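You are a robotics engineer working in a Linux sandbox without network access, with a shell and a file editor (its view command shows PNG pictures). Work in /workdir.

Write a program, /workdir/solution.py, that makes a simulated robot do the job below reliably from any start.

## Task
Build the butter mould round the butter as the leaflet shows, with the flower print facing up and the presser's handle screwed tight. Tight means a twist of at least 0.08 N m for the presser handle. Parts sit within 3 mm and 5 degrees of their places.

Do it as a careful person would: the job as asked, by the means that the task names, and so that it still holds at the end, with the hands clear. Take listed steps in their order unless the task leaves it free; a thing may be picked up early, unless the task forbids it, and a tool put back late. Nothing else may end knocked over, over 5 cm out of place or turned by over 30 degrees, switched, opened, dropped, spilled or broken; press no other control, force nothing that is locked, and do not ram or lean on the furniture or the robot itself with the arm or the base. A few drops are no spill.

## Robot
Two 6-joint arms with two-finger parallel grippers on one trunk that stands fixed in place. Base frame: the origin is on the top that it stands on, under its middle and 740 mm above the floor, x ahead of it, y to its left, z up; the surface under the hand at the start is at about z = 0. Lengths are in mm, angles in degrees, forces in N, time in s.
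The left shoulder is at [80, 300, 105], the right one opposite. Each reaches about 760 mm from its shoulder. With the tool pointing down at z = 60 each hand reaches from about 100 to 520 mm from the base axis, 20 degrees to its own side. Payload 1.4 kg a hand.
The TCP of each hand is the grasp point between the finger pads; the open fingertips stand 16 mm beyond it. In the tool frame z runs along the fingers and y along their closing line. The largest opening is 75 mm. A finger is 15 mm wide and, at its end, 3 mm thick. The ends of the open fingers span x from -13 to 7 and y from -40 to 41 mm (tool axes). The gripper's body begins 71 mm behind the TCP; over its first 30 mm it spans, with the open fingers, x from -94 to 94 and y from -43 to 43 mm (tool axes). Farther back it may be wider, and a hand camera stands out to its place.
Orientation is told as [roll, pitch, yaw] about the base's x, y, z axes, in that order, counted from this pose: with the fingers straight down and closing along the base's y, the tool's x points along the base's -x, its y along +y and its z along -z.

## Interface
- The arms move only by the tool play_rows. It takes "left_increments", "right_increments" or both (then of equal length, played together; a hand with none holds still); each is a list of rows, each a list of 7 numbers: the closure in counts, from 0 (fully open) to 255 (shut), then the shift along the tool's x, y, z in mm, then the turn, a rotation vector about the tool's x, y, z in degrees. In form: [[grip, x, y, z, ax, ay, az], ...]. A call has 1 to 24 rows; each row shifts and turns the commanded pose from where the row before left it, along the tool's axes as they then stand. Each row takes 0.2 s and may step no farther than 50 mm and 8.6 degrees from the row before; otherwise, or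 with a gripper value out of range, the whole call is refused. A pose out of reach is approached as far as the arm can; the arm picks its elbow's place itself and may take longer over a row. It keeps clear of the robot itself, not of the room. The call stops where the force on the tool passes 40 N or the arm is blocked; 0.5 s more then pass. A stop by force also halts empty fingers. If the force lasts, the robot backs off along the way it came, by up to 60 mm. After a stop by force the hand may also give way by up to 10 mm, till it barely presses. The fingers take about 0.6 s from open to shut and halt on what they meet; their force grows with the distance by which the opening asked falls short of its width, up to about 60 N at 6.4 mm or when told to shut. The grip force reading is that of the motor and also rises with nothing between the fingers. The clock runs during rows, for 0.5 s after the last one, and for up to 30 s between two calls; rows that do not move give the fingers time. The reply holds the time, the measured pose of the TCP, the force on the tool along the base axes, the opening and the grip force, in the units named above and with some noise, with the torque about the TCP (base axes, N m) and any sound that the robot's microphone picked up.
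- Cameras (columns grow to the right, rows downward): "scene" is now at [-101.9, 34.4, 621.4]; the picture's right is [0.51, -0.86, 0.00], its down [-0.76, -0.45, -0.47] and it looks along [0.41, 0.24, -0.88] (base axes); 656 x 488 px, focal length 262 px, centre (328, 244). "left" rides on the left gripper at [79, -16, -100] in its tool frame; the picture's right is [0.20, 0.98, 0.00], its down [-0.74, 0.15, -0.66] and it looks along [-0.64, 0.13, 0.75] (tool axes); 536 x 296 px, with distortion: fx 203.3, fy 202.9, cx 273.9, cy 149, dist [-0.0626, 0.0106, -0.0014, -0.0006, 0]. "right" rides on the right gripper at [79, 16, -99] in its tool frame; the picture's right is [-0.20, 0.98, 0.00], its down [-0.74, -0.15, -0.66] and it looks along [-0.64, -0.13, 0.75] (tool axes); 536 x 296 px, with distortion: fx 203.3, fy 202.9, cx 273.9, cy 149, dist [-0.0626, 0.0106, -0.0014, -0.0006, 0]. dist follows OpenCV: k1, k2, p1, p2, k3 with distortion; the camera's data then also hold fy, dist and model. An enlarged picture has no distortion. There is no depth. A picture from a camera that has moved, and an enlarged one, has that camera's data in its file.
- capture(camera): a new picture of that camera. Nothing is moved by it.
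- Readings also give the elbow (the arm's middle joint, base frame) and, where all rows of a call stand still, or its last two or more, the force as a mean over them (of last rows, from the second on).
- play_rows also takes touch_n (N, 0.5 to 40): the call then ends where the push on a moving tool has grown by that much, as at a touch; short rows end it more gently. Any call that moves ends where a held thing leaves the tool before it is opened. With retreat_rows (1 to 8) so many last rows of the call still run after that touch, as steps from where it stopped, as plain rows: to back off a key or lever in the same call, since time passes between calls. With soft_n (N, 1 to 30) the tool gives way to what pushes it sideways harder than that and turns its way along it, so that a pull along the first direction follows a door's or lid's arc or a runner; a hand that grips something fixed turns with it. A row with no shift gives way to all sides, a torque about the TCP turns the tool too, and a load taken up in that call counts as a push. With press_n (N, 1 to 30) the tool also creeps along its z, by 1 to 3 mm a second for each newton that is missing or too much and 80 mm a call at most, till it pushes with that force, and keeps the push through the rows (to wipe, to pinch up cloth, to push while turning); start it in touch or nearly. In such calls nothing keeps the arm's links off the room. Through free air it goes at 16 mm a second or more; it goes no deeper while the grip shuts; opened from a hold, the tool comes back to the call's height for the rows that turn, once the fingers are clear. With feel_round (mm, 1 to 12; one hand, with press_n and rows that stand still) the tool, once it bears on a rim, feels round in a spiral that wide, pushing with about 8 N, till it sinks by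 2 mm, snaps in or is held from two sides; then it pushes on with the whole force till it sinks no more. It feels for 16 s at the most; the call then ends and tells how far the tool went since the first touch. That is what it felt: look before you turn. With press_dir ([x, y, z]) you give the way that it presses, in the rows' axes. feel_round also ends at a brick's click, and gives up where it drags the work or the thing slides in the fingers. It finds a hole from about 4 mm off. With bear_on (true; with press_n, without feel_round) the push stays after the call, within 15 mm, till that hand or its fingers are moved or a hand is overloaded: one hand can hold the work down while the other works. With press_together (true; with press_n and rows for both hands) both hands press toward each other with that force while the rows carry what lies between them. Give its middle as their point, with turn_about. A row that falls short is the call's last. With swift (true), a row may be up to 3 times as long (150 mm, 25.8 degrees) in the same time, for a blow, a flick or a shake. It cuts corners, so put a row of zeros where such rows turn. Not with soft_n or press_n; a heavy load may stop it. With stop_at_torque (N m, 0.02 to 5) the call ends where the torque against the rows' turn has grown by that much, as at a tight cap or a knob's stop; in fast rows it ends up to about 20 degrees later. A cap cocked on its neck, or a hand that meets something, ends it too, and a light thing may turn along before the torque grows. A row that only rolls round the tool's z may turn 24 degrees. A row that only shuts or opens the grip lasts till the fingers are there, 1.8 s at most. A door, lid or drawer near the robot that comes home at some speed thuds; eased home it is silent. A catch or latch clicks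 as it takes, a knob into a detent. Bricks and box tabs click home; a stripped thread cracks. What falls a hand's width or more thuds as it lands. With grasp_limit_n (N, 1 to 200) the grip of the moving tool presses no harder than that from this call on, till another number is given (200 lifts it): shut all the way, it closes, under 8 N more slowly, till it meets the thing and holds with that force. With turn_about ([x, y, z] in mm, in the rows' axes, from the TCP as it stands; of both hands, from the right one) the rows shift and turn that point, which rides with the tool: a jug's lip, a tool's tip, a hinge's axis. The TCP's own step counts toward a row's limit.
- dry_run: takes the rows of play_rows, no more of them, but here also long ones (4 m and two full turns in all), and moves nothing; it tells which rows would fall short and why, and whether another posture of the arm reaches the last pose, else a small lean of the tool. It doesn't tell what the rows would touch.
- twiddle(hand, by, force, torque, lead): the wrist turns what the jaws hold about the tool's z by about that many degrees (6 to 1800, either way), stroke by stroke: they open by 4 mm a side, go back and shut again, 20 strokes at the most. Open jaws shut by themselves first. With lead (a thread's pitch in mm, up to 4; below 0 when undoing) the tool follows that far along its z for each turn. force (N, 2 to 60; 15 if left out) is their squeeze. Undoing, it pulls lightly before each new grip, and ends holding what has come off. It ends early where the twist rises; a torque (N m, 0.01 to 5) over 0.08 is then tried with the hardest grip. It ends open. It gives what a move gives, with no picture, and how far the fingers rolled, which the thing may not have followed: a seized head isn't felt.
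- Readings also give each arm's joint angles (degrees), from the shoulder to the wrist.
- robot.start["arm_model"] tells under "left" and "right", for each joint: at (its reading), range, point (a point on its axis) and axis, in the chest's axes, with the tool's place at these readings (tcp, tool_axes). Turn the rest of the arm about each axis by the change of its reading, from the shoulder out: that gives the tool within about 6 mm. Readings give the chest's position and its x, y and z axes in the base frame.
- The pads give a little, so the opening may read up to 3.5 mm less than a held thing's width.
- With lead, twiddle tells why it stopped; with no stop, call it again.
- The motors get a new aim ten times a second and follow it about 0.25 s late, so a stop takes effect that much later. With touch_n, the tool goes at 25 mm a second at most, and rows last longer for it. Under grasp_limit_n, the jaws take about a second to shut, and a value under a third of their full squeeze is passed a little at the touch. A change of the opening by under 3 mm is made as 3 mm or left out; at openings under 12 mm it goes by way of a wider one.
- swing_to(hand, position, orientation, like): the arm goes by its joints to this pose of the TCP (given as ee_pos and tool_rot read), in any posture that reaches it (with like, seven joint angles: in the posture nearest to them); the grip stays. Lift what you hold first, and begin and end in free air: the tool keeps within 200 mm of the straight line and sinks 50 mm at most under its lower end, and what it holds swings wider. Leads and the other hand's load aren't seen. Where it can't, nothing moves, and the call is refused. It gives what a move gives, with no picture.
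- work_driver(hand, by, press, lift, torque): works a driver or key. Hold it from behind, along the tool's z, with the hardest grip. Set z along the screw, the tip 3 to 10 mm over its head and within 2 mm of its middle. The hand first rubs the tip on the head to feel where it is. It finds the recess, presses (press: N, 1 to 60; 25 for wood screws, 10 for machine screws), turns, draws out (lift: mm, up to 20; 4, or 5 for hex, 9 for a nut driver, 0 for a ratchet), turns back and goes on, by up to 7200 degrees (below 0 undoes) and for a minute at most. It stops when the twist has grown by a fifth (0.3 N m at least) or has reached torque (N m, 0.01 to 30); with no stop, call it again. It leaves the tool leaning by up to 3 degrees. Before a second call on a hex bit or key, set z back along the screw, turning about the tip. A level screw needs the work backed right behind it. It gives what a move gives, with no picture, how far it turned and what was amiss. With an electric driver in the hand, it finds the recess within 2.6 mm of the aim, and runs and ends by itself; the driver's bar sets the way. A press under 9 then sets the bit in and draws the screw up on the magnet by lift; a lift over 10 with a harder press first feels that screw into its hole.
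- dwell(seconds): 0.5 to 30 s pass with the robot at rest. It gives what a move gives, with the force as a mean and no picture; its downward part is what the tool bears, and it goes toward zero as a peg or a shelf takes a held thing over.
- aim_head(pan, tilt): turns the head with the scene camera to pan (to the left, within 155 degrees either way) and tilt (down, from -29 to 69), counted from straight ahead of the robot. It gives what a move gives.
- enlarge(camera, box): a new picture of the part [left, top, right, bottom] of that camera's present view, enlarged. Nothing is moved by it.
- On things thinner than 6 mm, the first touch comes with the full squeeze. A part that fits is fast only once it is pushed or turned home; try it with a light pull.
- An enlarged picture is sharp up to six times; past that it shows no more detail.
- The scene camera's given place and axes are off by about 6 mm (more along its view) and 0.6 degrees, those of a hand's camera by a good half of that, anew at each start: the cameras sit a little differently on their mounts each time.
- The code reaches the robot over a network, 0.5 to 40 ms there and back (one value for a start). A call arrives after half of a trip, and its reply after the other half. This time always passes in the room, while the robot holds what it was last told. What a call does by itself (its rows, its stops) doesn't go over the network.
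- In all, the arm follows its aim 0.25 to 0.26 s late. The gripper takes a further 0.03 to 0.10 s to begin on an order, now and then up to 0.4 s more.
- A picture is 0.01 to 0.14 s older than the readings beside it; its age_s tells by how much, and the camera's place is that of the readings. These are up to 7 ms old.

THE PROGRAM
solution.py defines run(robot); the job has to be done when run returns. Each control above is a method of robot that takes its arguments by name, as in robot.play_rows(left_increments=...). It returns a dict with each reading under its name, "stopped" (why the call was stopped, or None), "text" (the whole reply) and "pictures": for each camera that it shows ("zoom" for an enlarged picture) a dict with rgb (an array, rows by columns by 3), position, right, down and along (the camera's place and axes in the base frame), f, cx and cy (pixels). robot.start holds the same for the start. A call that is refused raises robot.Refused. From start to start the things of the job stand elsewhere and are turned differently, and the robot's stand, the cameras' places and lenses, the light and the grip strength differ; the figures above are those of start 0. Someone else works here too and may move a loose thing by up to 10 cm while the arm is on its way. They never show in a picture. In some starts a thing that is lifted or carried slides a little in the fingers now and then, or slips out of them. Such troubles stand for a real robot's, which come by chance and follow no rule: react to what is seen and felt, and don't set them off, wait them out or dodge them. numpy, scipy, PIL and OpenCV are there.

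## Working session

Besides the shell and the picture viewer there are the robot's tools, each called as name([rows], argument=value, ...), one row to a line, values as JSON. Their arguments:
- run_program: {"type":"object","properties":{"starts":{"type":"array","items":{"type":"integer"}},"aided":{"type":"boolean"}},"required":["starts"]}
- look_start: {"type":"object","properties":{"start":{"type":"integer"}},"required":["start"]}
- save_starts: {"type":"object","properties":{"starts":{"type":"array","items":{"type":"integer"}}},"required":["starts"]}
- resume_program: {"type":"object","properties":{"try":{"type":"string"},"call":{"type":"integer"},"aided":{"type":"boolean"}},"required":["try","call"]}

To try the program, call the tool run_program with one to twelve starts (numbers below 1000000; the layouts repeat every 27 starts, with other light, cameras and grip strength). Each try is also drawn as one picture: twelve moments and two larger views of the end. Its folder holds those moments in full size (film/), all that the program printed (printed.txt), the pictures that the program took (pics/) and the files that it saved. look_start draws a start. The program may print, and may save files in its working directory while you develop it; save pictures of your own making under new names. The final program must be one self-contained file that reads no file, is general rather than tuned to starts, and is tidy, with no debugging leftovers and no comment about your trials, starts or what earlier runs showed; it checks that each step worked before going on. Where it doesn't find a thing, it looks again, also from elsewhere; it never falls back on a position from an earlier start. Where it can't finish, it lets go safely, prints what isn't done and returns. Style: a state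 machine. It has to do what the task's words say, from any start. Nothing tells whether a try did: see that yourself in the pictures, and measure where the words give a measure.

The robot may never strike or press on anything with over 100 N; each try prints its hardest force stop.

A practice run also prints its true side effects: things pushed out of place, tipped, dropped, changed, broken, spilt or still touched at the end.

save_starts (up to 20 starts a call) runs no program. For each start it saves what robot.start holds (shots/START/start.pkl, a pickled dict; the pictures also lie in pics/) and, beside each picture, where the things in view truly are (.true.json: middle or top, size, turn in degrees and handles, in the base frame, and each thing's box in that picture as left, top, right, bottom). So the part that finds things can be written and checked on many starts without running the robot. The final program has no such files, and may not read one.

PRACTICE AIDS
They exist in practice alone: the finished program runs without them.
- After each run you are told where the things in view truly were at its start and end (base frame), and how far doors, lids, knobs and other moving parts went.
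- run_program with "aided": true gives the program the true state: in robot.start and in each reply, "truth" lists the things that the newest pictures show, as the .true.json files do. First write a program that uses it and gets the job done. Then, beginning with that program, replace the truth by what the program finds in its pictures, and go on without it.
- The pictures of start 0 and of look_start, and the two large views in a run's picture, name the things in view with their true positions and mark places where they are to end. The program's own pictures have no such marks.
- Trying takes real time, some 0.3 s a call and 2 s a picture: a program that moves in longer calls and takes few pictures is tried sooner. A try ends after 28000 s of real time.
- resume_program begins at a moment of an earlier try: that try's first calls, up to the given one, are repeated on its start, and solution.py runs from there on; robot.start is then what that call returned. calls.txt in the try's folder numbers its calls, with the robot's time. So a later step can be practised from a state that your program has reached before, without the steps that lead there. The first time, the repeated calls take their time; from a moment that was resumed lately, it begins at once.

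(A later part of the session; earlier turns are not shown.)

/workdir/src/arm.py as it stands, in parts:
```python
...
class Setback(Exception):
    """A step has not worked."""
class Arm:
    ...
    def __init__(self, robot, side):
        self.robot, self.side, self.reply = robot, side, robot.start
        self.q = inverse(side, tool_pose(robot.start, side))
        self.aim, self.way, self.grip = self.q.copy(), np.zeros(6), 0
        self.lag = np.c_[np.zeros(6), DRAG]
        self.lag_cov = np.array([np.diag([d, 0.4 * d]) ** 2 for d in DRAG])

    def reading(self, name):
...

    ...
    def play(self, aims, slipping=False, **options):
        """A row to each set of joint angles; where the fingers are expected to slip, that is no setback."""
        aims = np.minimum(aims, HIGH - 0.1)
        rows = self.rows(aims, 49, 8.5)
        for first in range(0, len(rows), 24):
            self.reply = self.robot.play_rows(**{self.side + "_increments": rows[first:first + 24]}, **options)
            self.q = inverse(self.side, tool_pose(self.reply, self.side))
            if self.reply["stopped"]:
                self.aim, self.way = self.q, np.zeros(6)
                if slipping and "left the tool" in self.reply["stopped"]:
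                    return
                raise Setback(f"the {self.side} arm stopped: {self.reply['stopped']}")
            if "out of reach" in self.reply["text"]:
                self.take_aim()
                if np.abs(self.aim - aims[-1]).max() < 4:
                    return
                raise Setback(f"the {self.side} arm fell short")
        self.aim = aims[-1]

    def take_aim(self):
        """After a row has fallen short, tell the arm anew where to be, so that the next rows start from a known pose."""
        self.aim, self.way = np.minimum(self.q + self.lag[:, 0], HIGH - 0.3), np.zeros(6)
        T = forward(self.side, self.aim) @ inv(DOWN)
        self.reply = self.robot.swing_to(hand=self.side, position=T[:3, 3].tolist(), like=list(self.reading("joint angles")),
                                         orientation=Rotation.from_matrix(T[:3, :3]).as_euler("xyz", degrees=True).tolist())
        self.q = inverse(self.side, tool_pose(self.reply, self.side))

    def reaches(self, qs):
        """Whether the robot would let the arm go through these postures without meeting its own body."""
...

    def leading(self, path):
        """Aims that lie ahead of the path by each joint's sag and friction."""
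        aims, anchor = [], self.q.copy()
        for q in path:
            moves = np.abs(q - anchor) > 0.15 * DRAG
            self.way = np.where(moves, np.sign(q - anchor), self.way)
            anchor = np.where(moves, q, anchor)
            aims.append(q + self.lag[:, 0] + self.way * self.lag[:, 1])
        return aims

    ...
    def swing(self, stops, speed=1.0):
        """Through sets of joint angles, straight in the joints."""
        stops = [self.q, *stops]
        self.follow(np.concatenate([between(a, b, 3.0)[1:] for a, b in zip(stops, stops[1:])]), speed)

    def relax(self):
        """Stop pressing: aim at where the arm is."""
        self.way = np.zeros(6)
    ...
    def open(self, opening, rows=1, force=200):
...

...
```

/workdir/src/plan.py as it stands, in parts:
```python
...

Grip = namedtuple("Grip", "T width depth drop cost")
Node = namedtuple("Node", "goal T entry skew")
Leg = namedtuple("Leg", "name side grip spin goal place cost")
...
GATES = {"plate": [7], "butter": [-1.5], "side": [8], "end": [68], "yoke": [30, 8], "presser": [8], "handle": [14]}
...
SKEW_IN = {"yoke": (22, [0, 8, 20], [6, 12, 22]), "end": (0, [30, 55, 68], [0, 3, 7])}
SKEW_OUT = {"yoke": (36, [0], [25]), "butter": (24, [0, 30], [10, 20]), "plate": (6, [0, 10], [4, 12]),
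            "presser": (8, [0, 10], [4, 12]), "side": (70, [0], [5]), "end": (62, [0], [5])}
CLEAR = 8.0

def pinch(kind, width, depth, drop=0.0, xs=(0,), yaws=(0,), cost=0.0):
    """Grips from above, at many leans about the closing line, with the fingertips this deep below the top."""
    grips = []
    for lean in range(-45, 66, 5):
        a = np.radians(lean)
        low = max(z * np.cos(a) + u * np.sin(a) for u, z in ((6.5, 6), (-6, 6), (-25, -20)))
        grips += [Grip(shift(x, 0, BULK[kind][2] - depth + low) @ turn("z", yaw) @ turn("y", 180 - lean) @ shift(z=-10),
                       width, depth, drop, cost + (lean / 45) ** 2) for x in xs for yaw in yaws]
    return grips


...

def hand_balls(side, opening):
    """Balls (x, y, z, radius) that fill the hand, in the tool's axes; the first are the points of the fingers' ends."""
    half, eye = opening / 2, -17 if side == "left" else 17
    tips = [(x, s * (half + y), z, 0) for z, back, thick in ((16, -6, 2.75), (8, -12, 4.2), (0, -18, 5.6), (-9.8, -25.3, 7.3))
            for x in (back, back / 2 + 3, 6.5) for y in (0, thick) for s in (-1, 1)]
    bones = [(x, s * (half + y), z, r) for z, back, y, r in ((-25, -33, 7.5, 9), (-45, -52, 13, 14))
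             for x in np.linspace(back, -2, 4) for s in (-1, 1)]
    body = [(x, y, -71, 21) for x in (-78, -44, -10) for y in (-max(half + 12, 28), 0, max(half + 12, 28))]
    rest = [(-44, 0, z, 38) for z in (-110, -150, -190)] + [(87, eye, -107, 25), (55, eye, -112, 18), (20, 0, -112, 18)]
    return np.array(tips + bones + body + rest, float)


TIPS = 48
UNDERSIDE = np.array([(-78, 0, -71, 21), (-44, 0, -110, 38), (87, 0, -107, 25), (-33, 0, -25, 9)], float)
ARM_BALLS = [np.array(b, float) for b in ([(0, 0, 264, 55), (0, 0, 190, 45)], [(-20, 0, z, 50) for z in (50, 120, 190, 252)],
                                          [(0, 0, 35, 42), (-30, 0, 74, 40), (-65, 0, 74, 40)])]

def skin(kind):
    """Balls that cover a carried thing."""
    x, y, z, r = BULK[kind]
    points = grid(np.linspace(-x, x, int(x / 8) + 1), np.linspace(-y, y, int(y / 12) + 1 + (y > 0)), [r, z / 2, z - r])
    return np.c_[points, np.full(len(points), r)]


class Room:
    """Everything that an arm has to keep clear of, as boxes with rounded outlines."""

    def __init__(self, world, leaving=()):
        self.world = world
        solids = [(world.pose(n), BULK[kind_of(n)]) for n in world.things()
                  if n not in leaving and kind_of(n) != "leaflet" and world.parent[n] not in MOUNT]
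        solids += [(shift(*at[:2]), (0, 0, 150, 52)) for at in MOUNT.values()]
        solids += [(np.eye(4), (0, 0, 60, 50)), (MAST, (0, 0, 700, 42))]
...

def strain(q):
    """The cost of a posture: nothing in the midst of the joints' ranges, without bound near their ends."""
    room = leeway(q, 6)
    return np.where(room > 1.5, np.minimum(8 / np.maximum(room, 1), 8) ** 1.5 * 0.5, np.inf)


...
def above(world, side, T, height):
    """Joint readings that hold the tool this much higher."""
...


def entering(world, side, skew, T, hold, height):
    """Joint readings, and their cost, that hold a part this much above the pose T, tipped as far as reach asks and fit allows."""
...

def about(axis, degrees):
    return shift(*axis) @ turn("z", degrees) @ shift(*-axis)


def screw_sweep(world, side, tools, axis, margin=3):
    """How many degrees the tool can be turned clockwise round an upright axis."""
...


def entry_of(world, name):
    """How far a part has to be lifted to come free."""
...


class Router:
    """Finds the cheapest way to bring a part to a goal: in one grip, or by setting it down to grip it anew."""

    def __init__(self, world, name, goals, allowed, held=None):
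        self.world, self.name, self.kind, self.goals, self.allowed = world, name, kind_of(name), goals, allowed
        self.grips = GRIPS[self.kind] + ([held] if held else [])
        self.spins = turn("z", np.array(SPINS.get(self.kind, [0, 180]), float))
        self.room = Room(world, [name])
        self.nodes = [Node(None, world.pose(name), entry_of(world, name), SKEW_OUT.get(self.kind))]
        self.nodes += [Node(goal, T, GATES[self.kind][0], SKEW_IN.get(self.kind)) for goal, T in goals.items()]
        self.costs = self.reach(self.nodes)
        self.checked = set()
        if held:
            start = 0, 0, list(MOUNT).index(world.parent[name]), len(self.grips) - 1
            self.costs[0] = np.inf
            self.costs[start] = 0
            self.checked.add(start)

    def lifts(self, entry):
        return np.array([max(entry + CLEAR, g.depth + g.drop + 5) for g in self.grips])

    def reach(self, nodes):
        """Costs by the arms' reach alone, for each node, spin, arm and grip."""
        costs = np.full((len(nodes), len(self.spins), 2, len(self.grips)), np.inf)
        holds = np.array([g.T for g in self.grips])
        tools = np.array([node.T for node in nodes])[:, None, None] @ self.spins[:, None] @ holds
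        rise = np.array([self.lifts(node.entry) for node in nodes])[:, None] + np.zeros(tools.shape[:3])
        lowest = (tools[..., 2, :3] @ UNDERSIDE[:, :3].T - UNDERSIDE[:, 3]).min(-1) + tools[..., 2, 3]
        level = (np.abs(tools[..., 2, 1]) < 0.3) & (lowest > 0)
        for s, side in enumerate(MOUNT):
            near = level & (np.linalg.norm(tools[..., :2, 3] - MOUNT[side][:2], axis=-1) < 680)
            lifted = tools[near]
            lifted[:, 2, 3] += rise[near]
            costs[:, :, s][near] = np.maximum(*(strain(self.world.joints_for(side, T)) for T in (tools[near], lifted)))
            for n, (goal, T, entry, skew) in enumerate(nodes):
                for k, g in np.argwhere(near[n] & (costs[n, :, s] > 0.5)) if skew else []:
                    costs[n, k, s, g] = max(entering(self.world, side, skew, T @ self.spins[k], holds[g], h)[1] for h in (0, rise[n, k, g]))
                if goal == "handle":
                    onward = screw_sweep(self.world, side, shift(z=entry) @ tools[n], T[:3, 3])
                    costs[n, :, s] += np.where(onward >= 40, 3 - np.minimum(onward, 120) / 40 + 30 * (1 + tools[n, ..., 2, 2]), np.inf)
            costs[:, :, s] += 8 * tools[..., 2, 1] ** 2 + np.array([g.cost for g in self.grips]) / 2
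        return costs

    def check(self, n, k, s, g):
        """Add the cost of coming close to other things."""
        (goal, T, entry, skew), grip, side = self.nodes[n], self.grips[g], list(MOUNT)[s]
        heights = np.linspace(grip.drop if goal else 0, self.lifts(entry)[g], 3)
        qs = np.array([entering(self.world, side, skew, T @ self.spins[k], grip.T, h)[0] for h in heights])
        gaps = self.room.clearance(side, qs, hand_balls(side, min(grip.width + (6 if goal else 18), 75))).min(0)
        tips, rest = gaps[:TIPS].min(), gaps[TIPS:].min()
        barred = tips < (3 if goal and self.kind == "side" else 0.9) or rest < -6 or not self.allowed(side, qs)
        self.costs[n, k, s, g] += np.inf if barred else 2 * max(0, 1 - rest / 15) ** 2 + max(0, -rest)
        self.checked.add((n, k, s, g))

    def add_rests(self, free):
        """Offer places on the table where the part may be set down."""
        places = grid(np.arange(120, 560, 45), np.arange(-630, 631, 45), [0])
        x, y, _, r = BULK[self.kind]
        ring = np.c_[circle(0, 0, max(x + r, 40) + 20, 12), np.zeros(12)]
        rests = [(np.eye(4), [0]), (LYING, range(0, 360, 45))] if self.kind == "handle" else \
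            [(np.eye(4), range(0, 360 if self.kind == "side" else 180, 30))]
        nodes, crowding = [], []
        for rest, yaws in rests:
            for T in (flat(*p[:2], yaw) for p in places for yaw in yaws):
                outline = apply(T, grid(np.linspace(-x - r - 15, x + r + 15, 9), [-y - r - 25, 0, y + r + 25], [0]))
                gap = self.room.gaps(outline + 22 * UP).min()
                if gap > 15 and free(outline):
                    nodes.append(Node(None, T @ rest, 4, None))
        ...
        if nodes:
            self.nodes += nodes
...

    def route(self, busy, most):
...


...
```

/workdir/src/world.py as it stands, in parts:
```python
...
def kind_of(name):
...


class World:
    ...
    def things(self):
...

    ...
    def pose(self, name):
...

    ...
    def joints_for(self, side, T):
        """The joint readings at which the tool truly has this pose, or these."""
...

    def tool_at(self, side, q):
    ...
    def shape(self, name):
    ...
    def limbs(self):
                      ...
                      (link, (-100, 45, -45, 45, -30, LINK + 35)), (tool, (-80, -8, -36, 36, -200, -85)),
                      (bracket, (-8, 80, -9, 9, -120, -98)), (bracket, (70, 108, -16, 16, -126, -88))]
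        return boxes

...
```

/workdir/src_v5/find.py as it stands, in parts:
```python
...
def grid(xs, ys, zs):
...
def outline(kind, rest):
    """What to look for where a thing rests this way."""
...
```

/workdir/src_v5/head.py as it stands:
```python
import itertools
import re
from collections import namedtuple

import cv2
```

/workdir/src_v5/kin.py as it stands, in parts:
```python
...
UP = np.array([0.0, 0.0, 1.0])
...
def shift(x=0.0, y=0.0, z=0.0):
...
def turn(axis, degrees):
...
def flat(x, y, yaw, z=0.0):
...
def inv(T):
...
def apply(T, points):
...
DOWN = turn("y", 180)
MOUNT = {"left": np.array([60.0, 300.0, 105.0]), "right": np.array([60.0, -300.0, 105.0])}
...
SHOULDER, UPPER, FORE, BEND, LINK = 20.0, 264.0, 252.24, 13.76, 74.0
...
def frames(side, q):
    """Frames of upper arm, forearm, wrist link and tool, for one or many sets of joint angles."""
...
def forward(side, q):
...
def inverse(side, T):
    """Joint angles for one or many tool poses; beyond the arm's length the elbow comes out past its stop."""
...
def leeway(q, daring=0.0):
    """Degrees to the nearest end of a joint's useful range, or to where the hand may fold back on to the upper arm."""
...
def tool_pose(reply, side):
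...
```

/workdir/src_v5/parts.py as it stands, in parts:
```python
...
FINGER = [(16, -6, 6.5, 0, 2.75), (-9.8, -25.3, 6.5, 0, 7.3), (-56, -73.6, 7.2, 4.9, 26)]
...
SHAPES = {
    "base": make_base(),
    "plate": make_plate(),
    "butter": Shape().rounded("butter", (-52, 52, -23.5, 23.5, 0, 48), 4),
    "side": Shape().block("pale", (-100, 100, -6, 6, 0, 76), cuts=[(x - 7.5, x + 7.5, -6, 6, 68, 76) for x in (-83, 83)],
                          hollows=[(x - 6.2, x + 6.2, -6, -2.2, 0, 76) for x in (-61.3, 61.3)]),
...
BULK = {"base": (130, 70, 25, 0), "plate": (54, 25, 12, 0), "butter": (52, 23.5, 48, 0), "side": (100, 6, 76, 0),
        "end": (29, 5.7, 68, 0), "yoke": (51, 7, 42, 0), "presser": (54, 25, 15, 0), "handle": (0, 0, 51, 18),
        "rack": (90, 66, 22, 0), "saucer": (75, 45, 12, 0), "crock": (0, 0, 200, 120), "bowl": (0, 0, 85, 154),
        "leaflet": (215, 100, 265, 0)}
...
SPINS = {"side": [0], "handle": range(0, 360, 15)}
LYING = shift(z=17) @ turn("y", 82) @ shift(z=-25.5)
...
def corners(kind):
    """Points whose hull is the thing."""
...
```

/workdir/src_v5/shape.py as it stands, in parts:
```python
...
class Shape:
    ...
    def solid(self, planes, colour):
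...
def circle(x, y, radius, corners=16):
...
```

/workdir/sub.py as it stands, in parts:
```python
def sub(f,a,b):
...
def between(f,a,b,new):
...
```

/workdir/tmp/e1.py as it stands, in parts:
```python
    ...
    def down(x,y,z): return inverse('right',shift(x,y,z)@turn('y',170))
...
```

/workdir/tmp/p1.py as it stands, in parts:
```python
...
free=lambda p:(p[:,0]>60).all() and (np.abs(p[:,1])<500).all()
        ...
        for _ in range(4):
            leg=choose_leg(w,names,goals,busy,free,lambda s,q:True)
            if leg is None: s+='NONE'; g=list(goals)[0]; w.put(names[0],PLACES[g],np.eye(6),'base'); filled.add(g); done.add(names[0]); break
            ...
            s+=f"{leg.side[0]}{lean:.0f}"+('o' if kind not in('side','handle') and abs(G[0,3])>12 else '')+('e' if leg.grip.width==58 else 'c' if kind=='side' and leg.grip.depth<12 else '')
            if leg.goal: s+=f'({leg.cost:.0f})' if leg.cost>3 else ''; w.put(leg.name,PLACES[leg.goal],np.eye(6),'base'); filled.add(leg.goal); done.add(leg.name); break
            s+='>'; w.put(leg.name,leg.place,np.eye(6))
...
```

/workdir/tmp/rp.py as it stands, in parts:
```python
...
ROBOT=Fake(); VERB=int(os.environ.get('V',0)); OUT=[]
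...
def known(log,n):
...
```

```bash
cd /workdir
python3 - <<'EOF'
from sub import *
sub('world','(bracket, (70, 108, -16, 16, -126, -88))','(bracket, (70, 104, -16, 16, -126, -90))')
sub('head','import re\n','')
sub('head','from collections import namedtuple\n','from collections import namedtuple\nfrom contextlib import suppress\n')
# ---- arm
between('arm','            if "out of reach" in self.reply["text"]:','    def leading(','''            if "out of reach" in self.reply["text"]:
                self.aim, self.way, self.adrift = self.q + self.lag[:, 0], np.zeros(6), True
                if np.linalg.norm((forward(self.side, self.aim) - forward(self.side, aims[-1]))[:3, 3]) < 5:
                    return
                raise Setback(f"the {self.side} arm fell short")
        self.aim = aims[-1]

    def take_aim(self):
        """After a row has fallen short, tell the arm anew where to be, so that the next rows start from a known pose."""
        T = forward(self.side, self.aim) @ inv(DOWN)
        with suppress(self.robot.Refused):
            self.reply = self.robot.swing_to(hand=self.side, position=T[:3, 3].tolist(), like=list(self.reading("joint angles")),
                                             orientation=Rotation.from_matrix(T[:3, :3]).as_euler("xyz", degrees=True).tolist())
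            self.q, self.adrift = inverse(self.side, tool_pose(self.reply, self.side)), False

''')
sub('arm','self.aim, self.way, self.grip = self.q.copy(), np.zeros(6), 0','self.aim, self.way, self.grip, self.adrift = self.q.copy(), np.zeros(6), 0, False')
sub('arm','''zip(stops, stops[1:])]), speed)
''','''zip(stops, stops[1:])]), speed)
        if self.adrift:
            self.take_aim()
''')
# ---- parts
open('src/parts.py','a').write('''

def centre(kind):
    return shift(z=BULK[kind][2] / 2)


def toppled(kind):
    """The ways in which a part can rest on the table other than upright."""
    turns = {"side": [("x", 90), ("x", -90)], "end": [("x", 90)], "yoke": [("x", 90), ("y", 90)], "handle": []}.get(kind, [("y", 90)])
    poses = [turn(*t) @ inv(centre(kind)) for t in turns]
    return [shift(z=-apply(T, corners(kind))[:, 2].min()) @ T for T in poses] or [LYING]
''')
# ---- plan
between('plan','Grip = namedtuple','Node =','Grip = namedtuple("Grip", "T width slack depth drop cost")\n')
between('plan','def pinch(','UNDERSIDE =','''def hand_balls(side, opening):
    """Balls (x, y, z, radius) that fill the hand, in the tool's axes; the first are the points of the fingers' ends."""
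    half, eye = opening / 2, -17 if side == "left" else 17
    tips = [(x, s * (half + y), z, 0) for z, back, front, inner, outer in np.linspace(FINGER[0], FINGER[1], TIPS // 8)
            for x in (back, front) for y in (inner, outer) for s in (-1, 1)]
    bones = [(x, s * (half + y), z, r) for z, back, y, r in ((-25, -33, 7.5, 9), (-45, -52, 13, 14))
             for x in np.linspace(back, -2, 4) for s in (-1, 1)]
    body = [(x, y, -71, 21) for x in (-78, -44, -10) for y in (-max(half + 12, 28), 0, max(half + 12, 28))]
    rest = [(-44, 0, z, 38) for z in (-110, -150, -190)] + [(85, eye, -112, 25), (55, eye, -112, 18), (20, 0, -112, 18)]
    return np.array(tips + bones + body + rest, float)


TIPS = 64
HAND = len(hand_balls("left", 0))
''')
between('plan','def skin(','def skin(' if 0 else '    """Balls that cover','''def pinch(top, width, depth, drop=0.0, xs=(0,), yaws=(0,), cost=0.0):
    """Grips at many leans about the closing line, with the fingertips this deep below a top face; they let go at the height drop."""
    grips = []
    for lean in range(-45, 66, 5):
        a = np.radians(lean)
        low = max(z * np.cos(a) + u * np.sin(a) for u, z in ((6.5, 6), (-6, 6), (-25, -20)))
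        grips += [Grip(top @ shift(x, 0, low - depth) @ turn("z", yaw) @ turn("y", 180 - lean) @ shift(z=-10),
                       width, min(18, 75 - width), depth, drop, cost + (lean / 45) ** 2) for x in xs for yaw in yaws]
    return grips


TOP = {kind: shift(z=bulk[2]) for kind, bulk in BULK.items()}
GRIPS = {
    "plate": pinch(TOP["plate"], 50, 9.5) + pinch(TOP["plate"], 50, 9.5, xs=(-42, -21, 21, 42), cost=1.0),
    "butter": pinch(TOP["butter"], 47, 32),
    "side": pinch(TOP["side"], 12, 20, 1, (-75, 0, 75), (0, 180)) + pinch(TOP["side"], 12, 24, 1, (-88, 88), (0, 180), 1.5)
    + pinch(TOP["side"], 12, 9, 5, yaws=(0, 180), cost=9.0),
    "end": pinch(TOP["end"], 11.4, 6.5, 0.5) + pinch(TOP["end"], 11.4, 6.5, 0.5, (-13, 13), cost=1.0)
    + pinch(TOP["end"], 11.4, 10, 9.5, cost=6.0) + pinch(TOP["end"], 58, 11, 14.5, yaws=(90,), cost=10.0),
    "yoke": pinch(TOP["yoke"], 14, 12, 1) + pinch(TOP["yoke"], 14, 12, 3, (-40, 40), cost=1.0),
    "presser": pinch(TOP["presser"], 50, 10, 5) + pinch(TOP["presser"], 50, 10, 5, (-42, -21, 21, 42), cost=1.0),
    "handle": [Grip(shift(z=35) @ turn("y", 180 - lean) @ shift(z=-6), 36, 18, 26, 0, (lean / 120) ** 2) for lean in range(-130, 131, 5)],
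}


def fits(kind, grip):
    """Whether the open hand keeps clear of the part itself."""
    balls, planes = hand_balls("left", grip.width + 6), SHAPES[kind].planes
    return ((planes[..., :3] @ apply(grip.T, balls[:, :3]).T - planes[..., 3:]).max(1) > 0.7 * balls[:, 3] + 1).all()


def righting_grips(kind):
    """Grips from all sides, to stand a fallen part up; a side board that lies flat is too wide for all but those on a corner tooth."""
    x, y, z, _ = BULK[kind]
    middle, half = (shift(z=32), [51, 7, 10]) if kind == "yoke" else (centre(kind), [x, y, z / 2])
    grips = []
    for R in Rotation.create_group("O").as_matrix().round() if kind not in ("butter", "handle") else []:
        along, across, up = np.abs(R.T @ half)
        if across < 31:
            xs = np.unique(np.clip([12 - along, 24 - along, 0, along - 24, along - 12], -max(along - 12, 0), max(along - 12, 0)))
            grips += pinch(middle @ pose(R) @ shift(z=up), 2 * across, min(2 * up - 2.2, 16), np.inf, xs, cost=1.0)[::2]
        if kind == "side" and R[0, 1] and R[1, 2]:
            for end in (-95.25, 95.25):
                for grip in pinch(shift(end, 0, 72) @ pose(R) @ shift(z=6), 9.5, 10, np.inf, cost=3.0):
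                    outward = (grip._replace(T=shift(z=d) @ grip.T, slack=10) for d in np.arange(3, 7.6, 0.5))
                    grips += itertools.islice((g for g in outward if fits(kind, g)), 1)
    return [grip for grip in grips if fits(kind, grip)]


def way_in(kind, part, hold):
    """The direction from which the fingers slide on to a part, and how far they go past its outline."""
    tool = part @ hold
    tilt = tool[..., 2, 1:2]
    way = UP - tilt * tool[..., :3, 1] - 0.15 * np.abs(tilt) * tool[..., :3, 2]
    way = (way / np.linalg.norm(way, axis=-1, keepdims=True))[..., None]
    tips = apply(tool, [(6.5, 0, 16), (-6, 0, 16), (-25, 0, -10)])
    return way[..., 0], (apply(part, corners(kind)[::1 + 12 * (kind == "handle")]) @ way).max((-2, -1)) - (tips @ way).min((-2, -1))


def skin(kind):
''')
between('plan','class Room:','def strain(','''class Solids:
    """Boxes with rounded outlines, each given as a pose and a bulk."""

    def __init__(self, solids):
        self.frames = np.array([inv(T) for T, _ in solids], np.float32)
        self.sizes = np.array([size for _, size in solids], np.float32)

    def gaps(self, centres):
        """From each point to the nearest solid."""
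        p = centres.reshape(-1, 3).astype(np.float32) @ np.swapaxes(self.frames[:, :3, :3], 1, 2) + self.frames[:, None, :3, 3]
        x, y, z, r = self.sizes.T[..., None]
        u, v = np.abs(p[..., 0]) - x, np.abs(p[..., 1]) - y
        aside = np.hypot(np.maximum(u, 0), np.maximum(v, 0)) + np.minimum(np.maximum(u, v), 0) - r
        over = np.abs(p[..., 2] - z / 2) - z / 2
        gap = np.hypot(np.maximum(aside, 0), np.maximum(over, 0)) + np.minimum(np.maximum(aside, over), 0)
        return gap.min(0).reshape(centres.shape[:-1])


def body(less):
    """The arms' feet and shoulders and the mast, as the robot keeps clear of them, less a margin."""
    solids = [(shift(*at[:2]), size) for at in MOUNT.values() for size in ((0, 71, 62, 45), (0, 0, 145, 47))]
    solids += [(np.eye(4), (0, 0, 52, 57)), (shift(41) @ turn("y", -21), (0, 0, 700, 23 + less))]
    return [(T, (x, y, z - less, r - less)) for T, (x, y, z, r) in solids]


BODY = Solids(body(0))


def from_upper_arm(upper, centres):
    own = (centres - upper[..., None, :3, 3]) @ upper[..., :3, :3]
    own[..., 2] -= np.clip(own[..., 2], 0, UPPER)
    return np.linalg.norm(own, axis=-1)


def own_gap(side, qs, balls):
    """How near the arm comes to where the robot, going by its readings, stops it short of its own body."""
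    *links, tool = frames(side, qs)
    centres = apply(tool, balls[:HAND, :3])
    gaps = [np.minimum(BODY.gaps(centres), from_upper_arm(links[0], centres) - 48) - 0.65 * balls[:HAND, 3]]
    gaps += [BODY.gaps(apply(T, b[:, :3])) - 0.7 * b[:, 3] for T, b in zip(links[1:], ARM_BALLS[1:])]
    return np.concatenate(gaps, -1).min(-1)


class Room(Solids):
    """Everything that an arm has to keep clear of."""

    def __init__(self, world, leaving=()):
        self.world = world
        solids = [(world.pose(n), BULK[kind_of(n)]) for n in world.things()
                  if n not in leaving and kind_of(n) != "leaflet" and world.parent[n] not in MOUNT]
        if "leaflet" in world.value:
            solids.append((world.pose("leaflet") @ shift(y=96) @ turn("x", 27) @ shift(y=-40), (215, 50, 305, 0)))
        if "presser" in world.things() and "presser" not in leaving and world.parent["presser"] not in MOUNT:
            solids.append((world.pose("presser"), (0, 0, 29, 6)))
        super().__init__(solids + body(10) + [(shift(z=-1000), (2000, 2000, 1000, 0))])

    def clearance(self, side, qs, balls):
        """For sets of joint readings: the gap of each of these balls in the tool's axes, then that of the arm, and last the own gap."""
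        *links, _ = frames(side, qs + self.world.value[side + " joints"])
        centres = apply(self.world.tool_at(side, qs), balls[:, :3])
        gaps = np.minimum(self.gaps(centres), from_upper_arm(links[0], centres) - 35) - balls[:, 3]
        arm = np.concatenate([self.gaps(apply(T, b[:, :3])) - b[:, 3] for T, b in zip(links, ARM_BALLS)], -1)
        return np.c_[gaps, arm.min(-1), own_gap(side, qs, balls) - 3]


''')
sub('plan','''def about(axis''','''def lookout(world, place, aside):
    """The arm, and its joint readings, whose camera best sees this place from above."""
    options = []
    for side in MOUNT:
        heading = np.degrees(np.arctan2(*(place - MOUNT[side])[1::-1]))
        qs = np.pad(grid(heading + np.arange(-30, 31, 10), np.arange(-40, 55, 5), np.arange(45, 135, 5)), ((0, 0), (0, 3))) + [0, 0, 0, 82, 0, 0]
        miss = np.linalg.norm(apply(world.tool_at(side, qs), [[-50, aside, 165]])[:, 0] - place, axis=1)
        miss += 1e3 * ((Room(world).clearance(side, qs, hand_balls(side, 75)).min(1) < 20) | (leeway(qs) < 2))
        miss += 3 * np.maximum(150 - world.tool_at(side, qs)[:, 2, 3], 0)
        options.append((miss.min(), side, qs[miss.argmin()]))
    return min(options)[1:]


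def about(axis''')
between('plan','class Router:',None,'''class Router:
    """Finds the cheapest way to bring a part to a goal: in one grip, or by setting it down to grip it anew."""

    def __init__(self, world, name, goals, failed, held, righting):
        self.world, self.name, self.kind, self.goals, self.failed = world, name, kind_of(name), goals, failed
        self.grips = GRIPS[self.kind] + (righting_grips(self.kind) if righting else []) + ([held] if held else [])
        self.holds, self.drops, self.prices = (np.array([getattr(g, field) for g in self.grips]) for field in ("T", "drop", "cost"))
        self.rests = [np.eye(4)] + (toppled(self.kind) if righting or self.kind == "handle" else [])
        self.spins = turn("z", np.array(SPINS.get(self.kind, [0, 180]), float))
        self.room = Room(world, [name])
        self.nodes = [Node(None, world.pose(name), entry_of(world, name), SKEW_OUT.get(self.kind))]
        self.nodes += [Node(goal, T, GATES[self.kind][0], SKEW_IN.get(self.kind)) for goal, T in goals.items()]
        self.costs = np.array([self.reach(node) for node in self.nodes])
        self.checked = set()
        if held:
            start = 0, 0, list(MOUNT).index(world.parent[name]), len(self.grips) - 1
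            self.costs[0] = np.inf
            self.costs[start] = 0
            self.checked.add(start)

    def reach(self, node):
        """Costs by the arms' reach alone, for each spin, arm and grip."""
        goal, T, entry, skew = node
        costs = np.full((len(self.spins), 2, len(self.grips)), np.inf, np.float32)
        parts = (T @ self.spins)[:, None]
        tools = parts @ self.holds
        rise = np.maximum(entry + CLEAR, way_in(self.kind, parts, self.holds)[1] + 5 + (self.drops if goal else 0))
        lowest = (tools[..., 2, :3] @ UNDERSIDE[:, :3].T - UNDERSIDE[:, 3]).min(-1) + tools[..., 2, 3]
        usable = (np.abs(tools[..., 2, 1]) < (0.9 if node is self.nodes[0] and self.kind != "handle" else 0.3)) & (lowest > 0) & (rise < 150)
        for s, side in enumerate(MOUNT):
            near = usable & (np.linalg.norm(tools[..., :2, 3] - MOUNT[side][:2], axis=-1) < 700)
            lifted = tools[near]
            lifted[:, 2, 3] += rise[near]
            costs[:, s][near] = np.maximum(*(strain(self.world.joints_for(side, tool)) for tool in (tools[near], lifted)))
            for k, g in np.argwhere(near & (costs[:, s] > 0.5) & np.isfinite(self.drops)) if skew else []:
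                costs[k, s, g] = max(entering(self.world, side, skew, parts[k, 0], self.holds[g], h)[1] for h in (0, rise[k, g]))
            if goal == "handle":
                onward = screw_sweep(self.world, side, shift(z=entry) @ tools, T[:3, 3])
                costs[:, s] += np.where(onward >= 40, 3 - np.minimum(onward, 120) / 40 + 30 * (1 + tools[..., 2, 2]), np.inf)
            costs[:, s] += 8 * tools[..., 2, 1] ** 2 + self.prices / 2
        return costs

    def check(self, n, k, s, g):
        """Add the cost of coming close to other things, to the robot's body, and to postures that have failed."""
        (goal, T, entry, skew), grip, side = self.nodes[n], self.grips[g], list(MOUNT)[s]
        part, skew = T @ self.spins[k], skew if np.isfinite(grip.drop) else None
        way, sunk = way_in(self.kind, part, grip.T)
        low = grip.drop if goal else 0
        qs = [entering(self.world, side, skew, shift(*h * (way - UP)) @ part, grip.T, h)[0]
              for h in np.linspace(low, max(entry + CLEAR, low + sunk + 5), 3)]
        qs.append(above(self.world, side, shift(*sunk * way) @ part @ grip.T, 60))
        gaps = self.room.clearance(side, np.array(qs), hand_balls(side, grip.width + (6 if goal else grip.slack)))
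        tips, rest, own = gaps[:3, :TIPS].min(), gaps[:3, TIPS:-1].min(), gaps[:, -1].min()
        barred = tips < (3 if goal and self.kind == "side" else 0.9) or rest < -6 or own < -3
        shun = sum(2.5 * np.exp(-np.sum((q - qs[0]) ** 2) / 200) for arm, q in self.failed if arm == side)
        self.costs[n, k, s, g] += np.inf if barred else 2 * max(0, 1 - rest / 15) ** 2 + max(0, -rest) + 0.4 * max(0, 15 - own) + shun
        self.checked.add((n, k, s, g))

    def add_rests(self, free):
        """Offer places on the table where the part may be set down."""
        for step in np.argwhere(np.isfinite(self.costs)).tolist():
            if tuple(step) not in self.checked:
                self.check(*step)
        spots = []
        for rest in self.rests if np.isfinite(self.costs[0]).any() else []:
            x, y, _ = np.ptp(apply(rest, corners(self.kind)), axis=0) / 2
            ring = np.c_[circle(0, 0, max(x, 40) + 20, 12), np.full(12, 60)]
            area = grid(np.linspace(-x - 15, x + 15, 9), np.linspace(-y - 25, y + 25, 5), [0])
            period = 360 // len(self.spins) if rest[2, 2] > 0.9 else 360
            for place in grid(np.arange(120, 560, 45), np.arange(-630, 631, 45), range(0, period, 45 if self.kind == "handle" else 30)):
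                T = flat(*place)
                if self.room.gaps(apply(T, area) + 22 * UP).min() > 15 and free(apply(T, area)):
                    spots.append((Node(None, T @ rest, 4, None), 1 - self.room.gaps(apply(T, ring)).min() / 60))
        spots = [spots[i] for i in np.random.default_rng(0).permutation(len(spots))[:1000]]
        self.nodes += [node for node, _ in spots]
        self.costs = np.array([*self.costs, *(self.reach(node) + 0.5 * crowding for node, crowding in spots)])

    def route(self, busy, most):
        """The first leg of the best route of at most so many legs."""
        first_rest = 1 + len(self.goals)
        for _ in range(400):
            costs = self.costs.min(1).reshape(len(self.nodes), -1)
            left = np.where(np.arange(len(self.nodes)) < first_rest, 0.0, np.inf).astype(np.float32)
            left[0], stages = np.inf, []
            for _ in range(most):
                onward = costs + left[:, None]
                carry = onward.min(0)
                stages.append((onward, costs + carry))
                left[first_rest:] = stages[-1][1][first_rest:].min(1) + 3.0
            total = costs[0] + carry + np.repeat([0 if side == busy else 0.4 for side in MOUNT], len(self.grips))
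            if not np.isfinite(total.min()):
                return None
            steps, n, hold = [], 0, total.argmin()
            for stage in range(most - 1, -1, -1):
                s, g = divmod(hold, len(self.grips))
                steps += [(m, self.costs[m, :, s, g].argmin(), s, g) for m in (n, stages[stage][0][:, hold].argmin())]
                n = steps[-1][0]
                if n < first_rest:
                    break
                hold = stages[stage - 1][1][n].argmin()
            unchecked = set(steps) - self.checked
            if not unchecked:
                (_, k, s, g), (n, j, _, _) = steps[:2]
                goal, T = self.nodes[n][:2]
                place = T @ self.spins[j] @ inv(self.spins[k])
                return Leg(self.name, list(MOUNT)[s], self.grips[g], self.spins[k], goal, place, total.min())
            for step in unchecked:
                self.check(*step)
        return None


def choose_leg(world, names, goals, busy, free, failed, held=None):
    """The next move for any of these like parts toward any of these goals; the simplest routes are tried first."""
    legs = []
    for most, righting, enough in ((1, False, 6), (3, False, 18), (4, True, np.inf)):
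        for name in names:
            router = Router(world, name, goals, failed, held, righting)
            if most > 1:
                router.add_rests(free)
            legs += filter(None, [router.route(busy, most)])
        if any(leg.cost < enough for leg in legs):
            return min(legs, key=lambda leg: leg.cost)
    return None
''')
sub('/workdir/tmp/p1.py','free,lambda s,q:True)','free,[])')
sub('/workdir/tmp/p1.py',"            if leg.goal: s+=","""            og=own_gap(leg.side,w.joints_for(leg.side,w.pose(leg.name)@leg.spin@G),hand_balls(leg.side,leg.grip.width+18)); s+=f'[{og:.0f}]' if og<18 else ''
            if leg.goal: s+=""")
EOF
sed -n '/^def skin/,/^class Solids/p' src/plan.py | head -8; cat > tmp/b5.py <<'EOF'
exec(open('tmp/b1.py').read().split("if __name__")[0])
OPEN={'left':68,'right':30}
r=[own_gap(s,inverse(s,shift(z=sh)@forward(s,q)),hand_balls(s,OPEN[s])) for s,q,sh,*_ in B]; print(np.percentile(r,[0,1,5,25,50,75,90,95,99,100]).round())
for k in GRIPS: t=time.time(); g=righting_grips(k); print(k,len(g),sum(x.slack==10 for x in g),round(time.time()-t,2),end='; ')
EOF
python3 tmp/b5.py; export OMP_NUM_THREADS=1; bash /tmp/pp.sh 2>&1 | grep "\[\|NONE\|rror\|line\| [0-9][0-9]s"
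```

```text
def skin(kind):
    """Balls that cover a carried thing."""
    x, y, z, r = BULK[kind]
    points = grid(np.linspace(-x, x, int(x / 8) + 1), np.linspace(-y, y, int(y / 12) + 1 + (y > 0)), [r, z / 2, z - r])
    return np.c_[points, np.full(len(points), r)]


class Solids:
0 pl:l-5o[17] bu:l10 si:l15 si:l5>l10 en:l30 en:l-15(4) yo:l15 yo:l-35o(6) pr:l15 ha:l50>l15 4s
1 pl:r-15o[17]>r10 bu:r15 si:l15 si:l15 en:l20 en:l25 yo:l15 yo:l20 pr:l10o ha:r-65>l-40>l10 6s
2 pl:l10 bu:l30 si:l0 si:l-15 en:l20 en:l30 yo:l15 yo:l40 pr:r25[16](3) ha:r50>l20(3) 4s
3 pl:l20o bu:l20 si:l30 si:r30 en:r30 en:r50 yo:l20 yo:? pr:r45[17] ha:r-45>r20(3) 4s
12 pl:l5 bu:l15 si:l10 si:l5>l5 en:l5 en:l-5(5) yo:l-5 yo:l-10(3) pr:l25o[15] ha:l-40>l15 4s
24 pl:r-5 bu:r10 si:r40 si:l45>r30 en:l35 en:l40[15] yo:l35 yo:l40 pr:r0 ha:r75>r-40>r10 6s
26 pl:l20o[10](5) bu:l10 si:l10 si:l5 en:l20 en:l20 yo:l15 yo:l20 pr:l-20 ha:r50>l10 4sTraceback (most recent call last):
  File "/workdir/tmp/b5.py", line 1, in <module>
    exec(open('tmp/b1.py').read().split("if __name__")[0])
    ~~~~^^^^^^^^^^^^^^^^^^^^^^^^^^^^^^^^^^^^^^^^^^^^^^^^^^
  File "<string>", line 8, in <module>
NameError: name 're' is not defined. Did you forget to import 're'?
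```

```bash
cd /workdir && wc -l src/*.py
```

```text
   123 src/arm.py
    49 src/explore_lib.py
   265 src/eyes.py
   120 src/find.py
    86 src/harness.py
     5 src/head.py
   508 src/job.py
   116 src/kin.py
    96 src/parts.py
   376 src/plan.py
   181 src/shape.py
   194 src/vision.py
   148 src/world.py
    40 src/x1.py
    40 src/x2.py
    22 src/x3.py
  2369 total
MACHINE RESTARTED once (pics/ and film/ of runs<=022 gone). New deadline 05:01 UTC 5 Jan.
022 findings: butter crushed by grasp_limit closing (use position control instead); note_slid accepted wild fits at low support; check too strict; side boards knocked out (27, 32).
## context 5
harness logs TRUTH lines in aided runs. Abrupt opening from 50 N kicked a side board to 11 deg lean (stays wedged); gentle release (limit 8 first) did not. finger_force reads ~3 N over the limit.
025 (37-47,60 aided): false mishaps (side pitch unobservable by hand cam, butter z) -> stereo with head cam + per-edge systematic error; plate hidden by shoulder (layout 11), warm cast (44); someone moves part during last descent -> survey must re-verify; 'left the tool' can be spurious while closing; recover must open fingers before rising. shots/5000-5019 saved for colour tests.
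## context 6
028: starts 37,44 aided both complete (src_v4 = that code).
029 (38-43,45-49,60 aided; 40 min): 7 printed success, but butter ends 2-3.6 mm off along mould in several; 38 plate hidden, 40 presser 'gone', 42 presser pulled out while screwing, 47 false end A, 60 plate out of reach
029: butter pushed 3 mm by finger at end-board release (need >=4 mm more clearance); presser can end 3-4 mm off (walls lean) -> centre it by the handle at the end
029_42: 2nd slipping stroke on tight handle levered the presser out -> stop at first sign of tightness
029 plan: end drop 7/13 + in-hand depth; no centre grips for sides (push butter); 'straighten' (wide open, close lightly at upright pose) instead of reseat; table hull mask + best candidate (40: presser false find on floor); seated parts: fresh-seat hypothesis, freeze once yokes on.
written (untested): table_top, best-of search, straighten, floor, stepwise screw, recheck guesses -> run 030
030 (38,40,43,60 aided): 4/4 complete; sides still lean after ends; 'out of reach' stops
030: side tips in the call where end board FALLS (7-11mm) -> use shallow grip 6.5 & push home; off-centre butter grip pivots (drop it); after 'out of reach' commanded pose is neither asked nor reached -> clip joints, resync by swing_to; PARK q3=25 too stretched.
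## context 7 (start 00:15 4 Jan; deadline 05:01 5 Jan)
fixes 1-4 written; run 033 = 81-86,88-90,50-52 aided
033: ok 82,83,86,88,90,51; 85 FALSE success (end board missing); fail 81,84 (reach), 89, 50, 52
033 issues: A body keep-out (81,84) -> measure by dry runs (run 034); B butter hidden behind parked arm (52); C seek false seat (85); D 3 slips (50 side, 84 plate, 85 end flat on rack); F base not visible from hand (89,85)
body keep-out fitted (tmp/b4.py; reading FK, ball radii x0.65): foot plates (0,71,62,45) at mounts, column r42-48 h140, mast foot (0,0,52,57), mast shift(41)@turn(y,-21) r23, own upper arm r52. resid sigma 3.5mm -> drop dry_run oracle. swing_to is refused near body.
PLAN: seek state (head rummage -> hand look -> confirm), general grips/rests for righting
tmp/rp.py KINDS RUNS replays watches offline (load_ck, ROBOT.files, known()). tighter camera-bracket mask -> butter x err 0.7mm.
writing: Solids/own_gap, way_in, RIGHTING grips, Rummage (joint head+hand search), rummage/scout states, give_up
```

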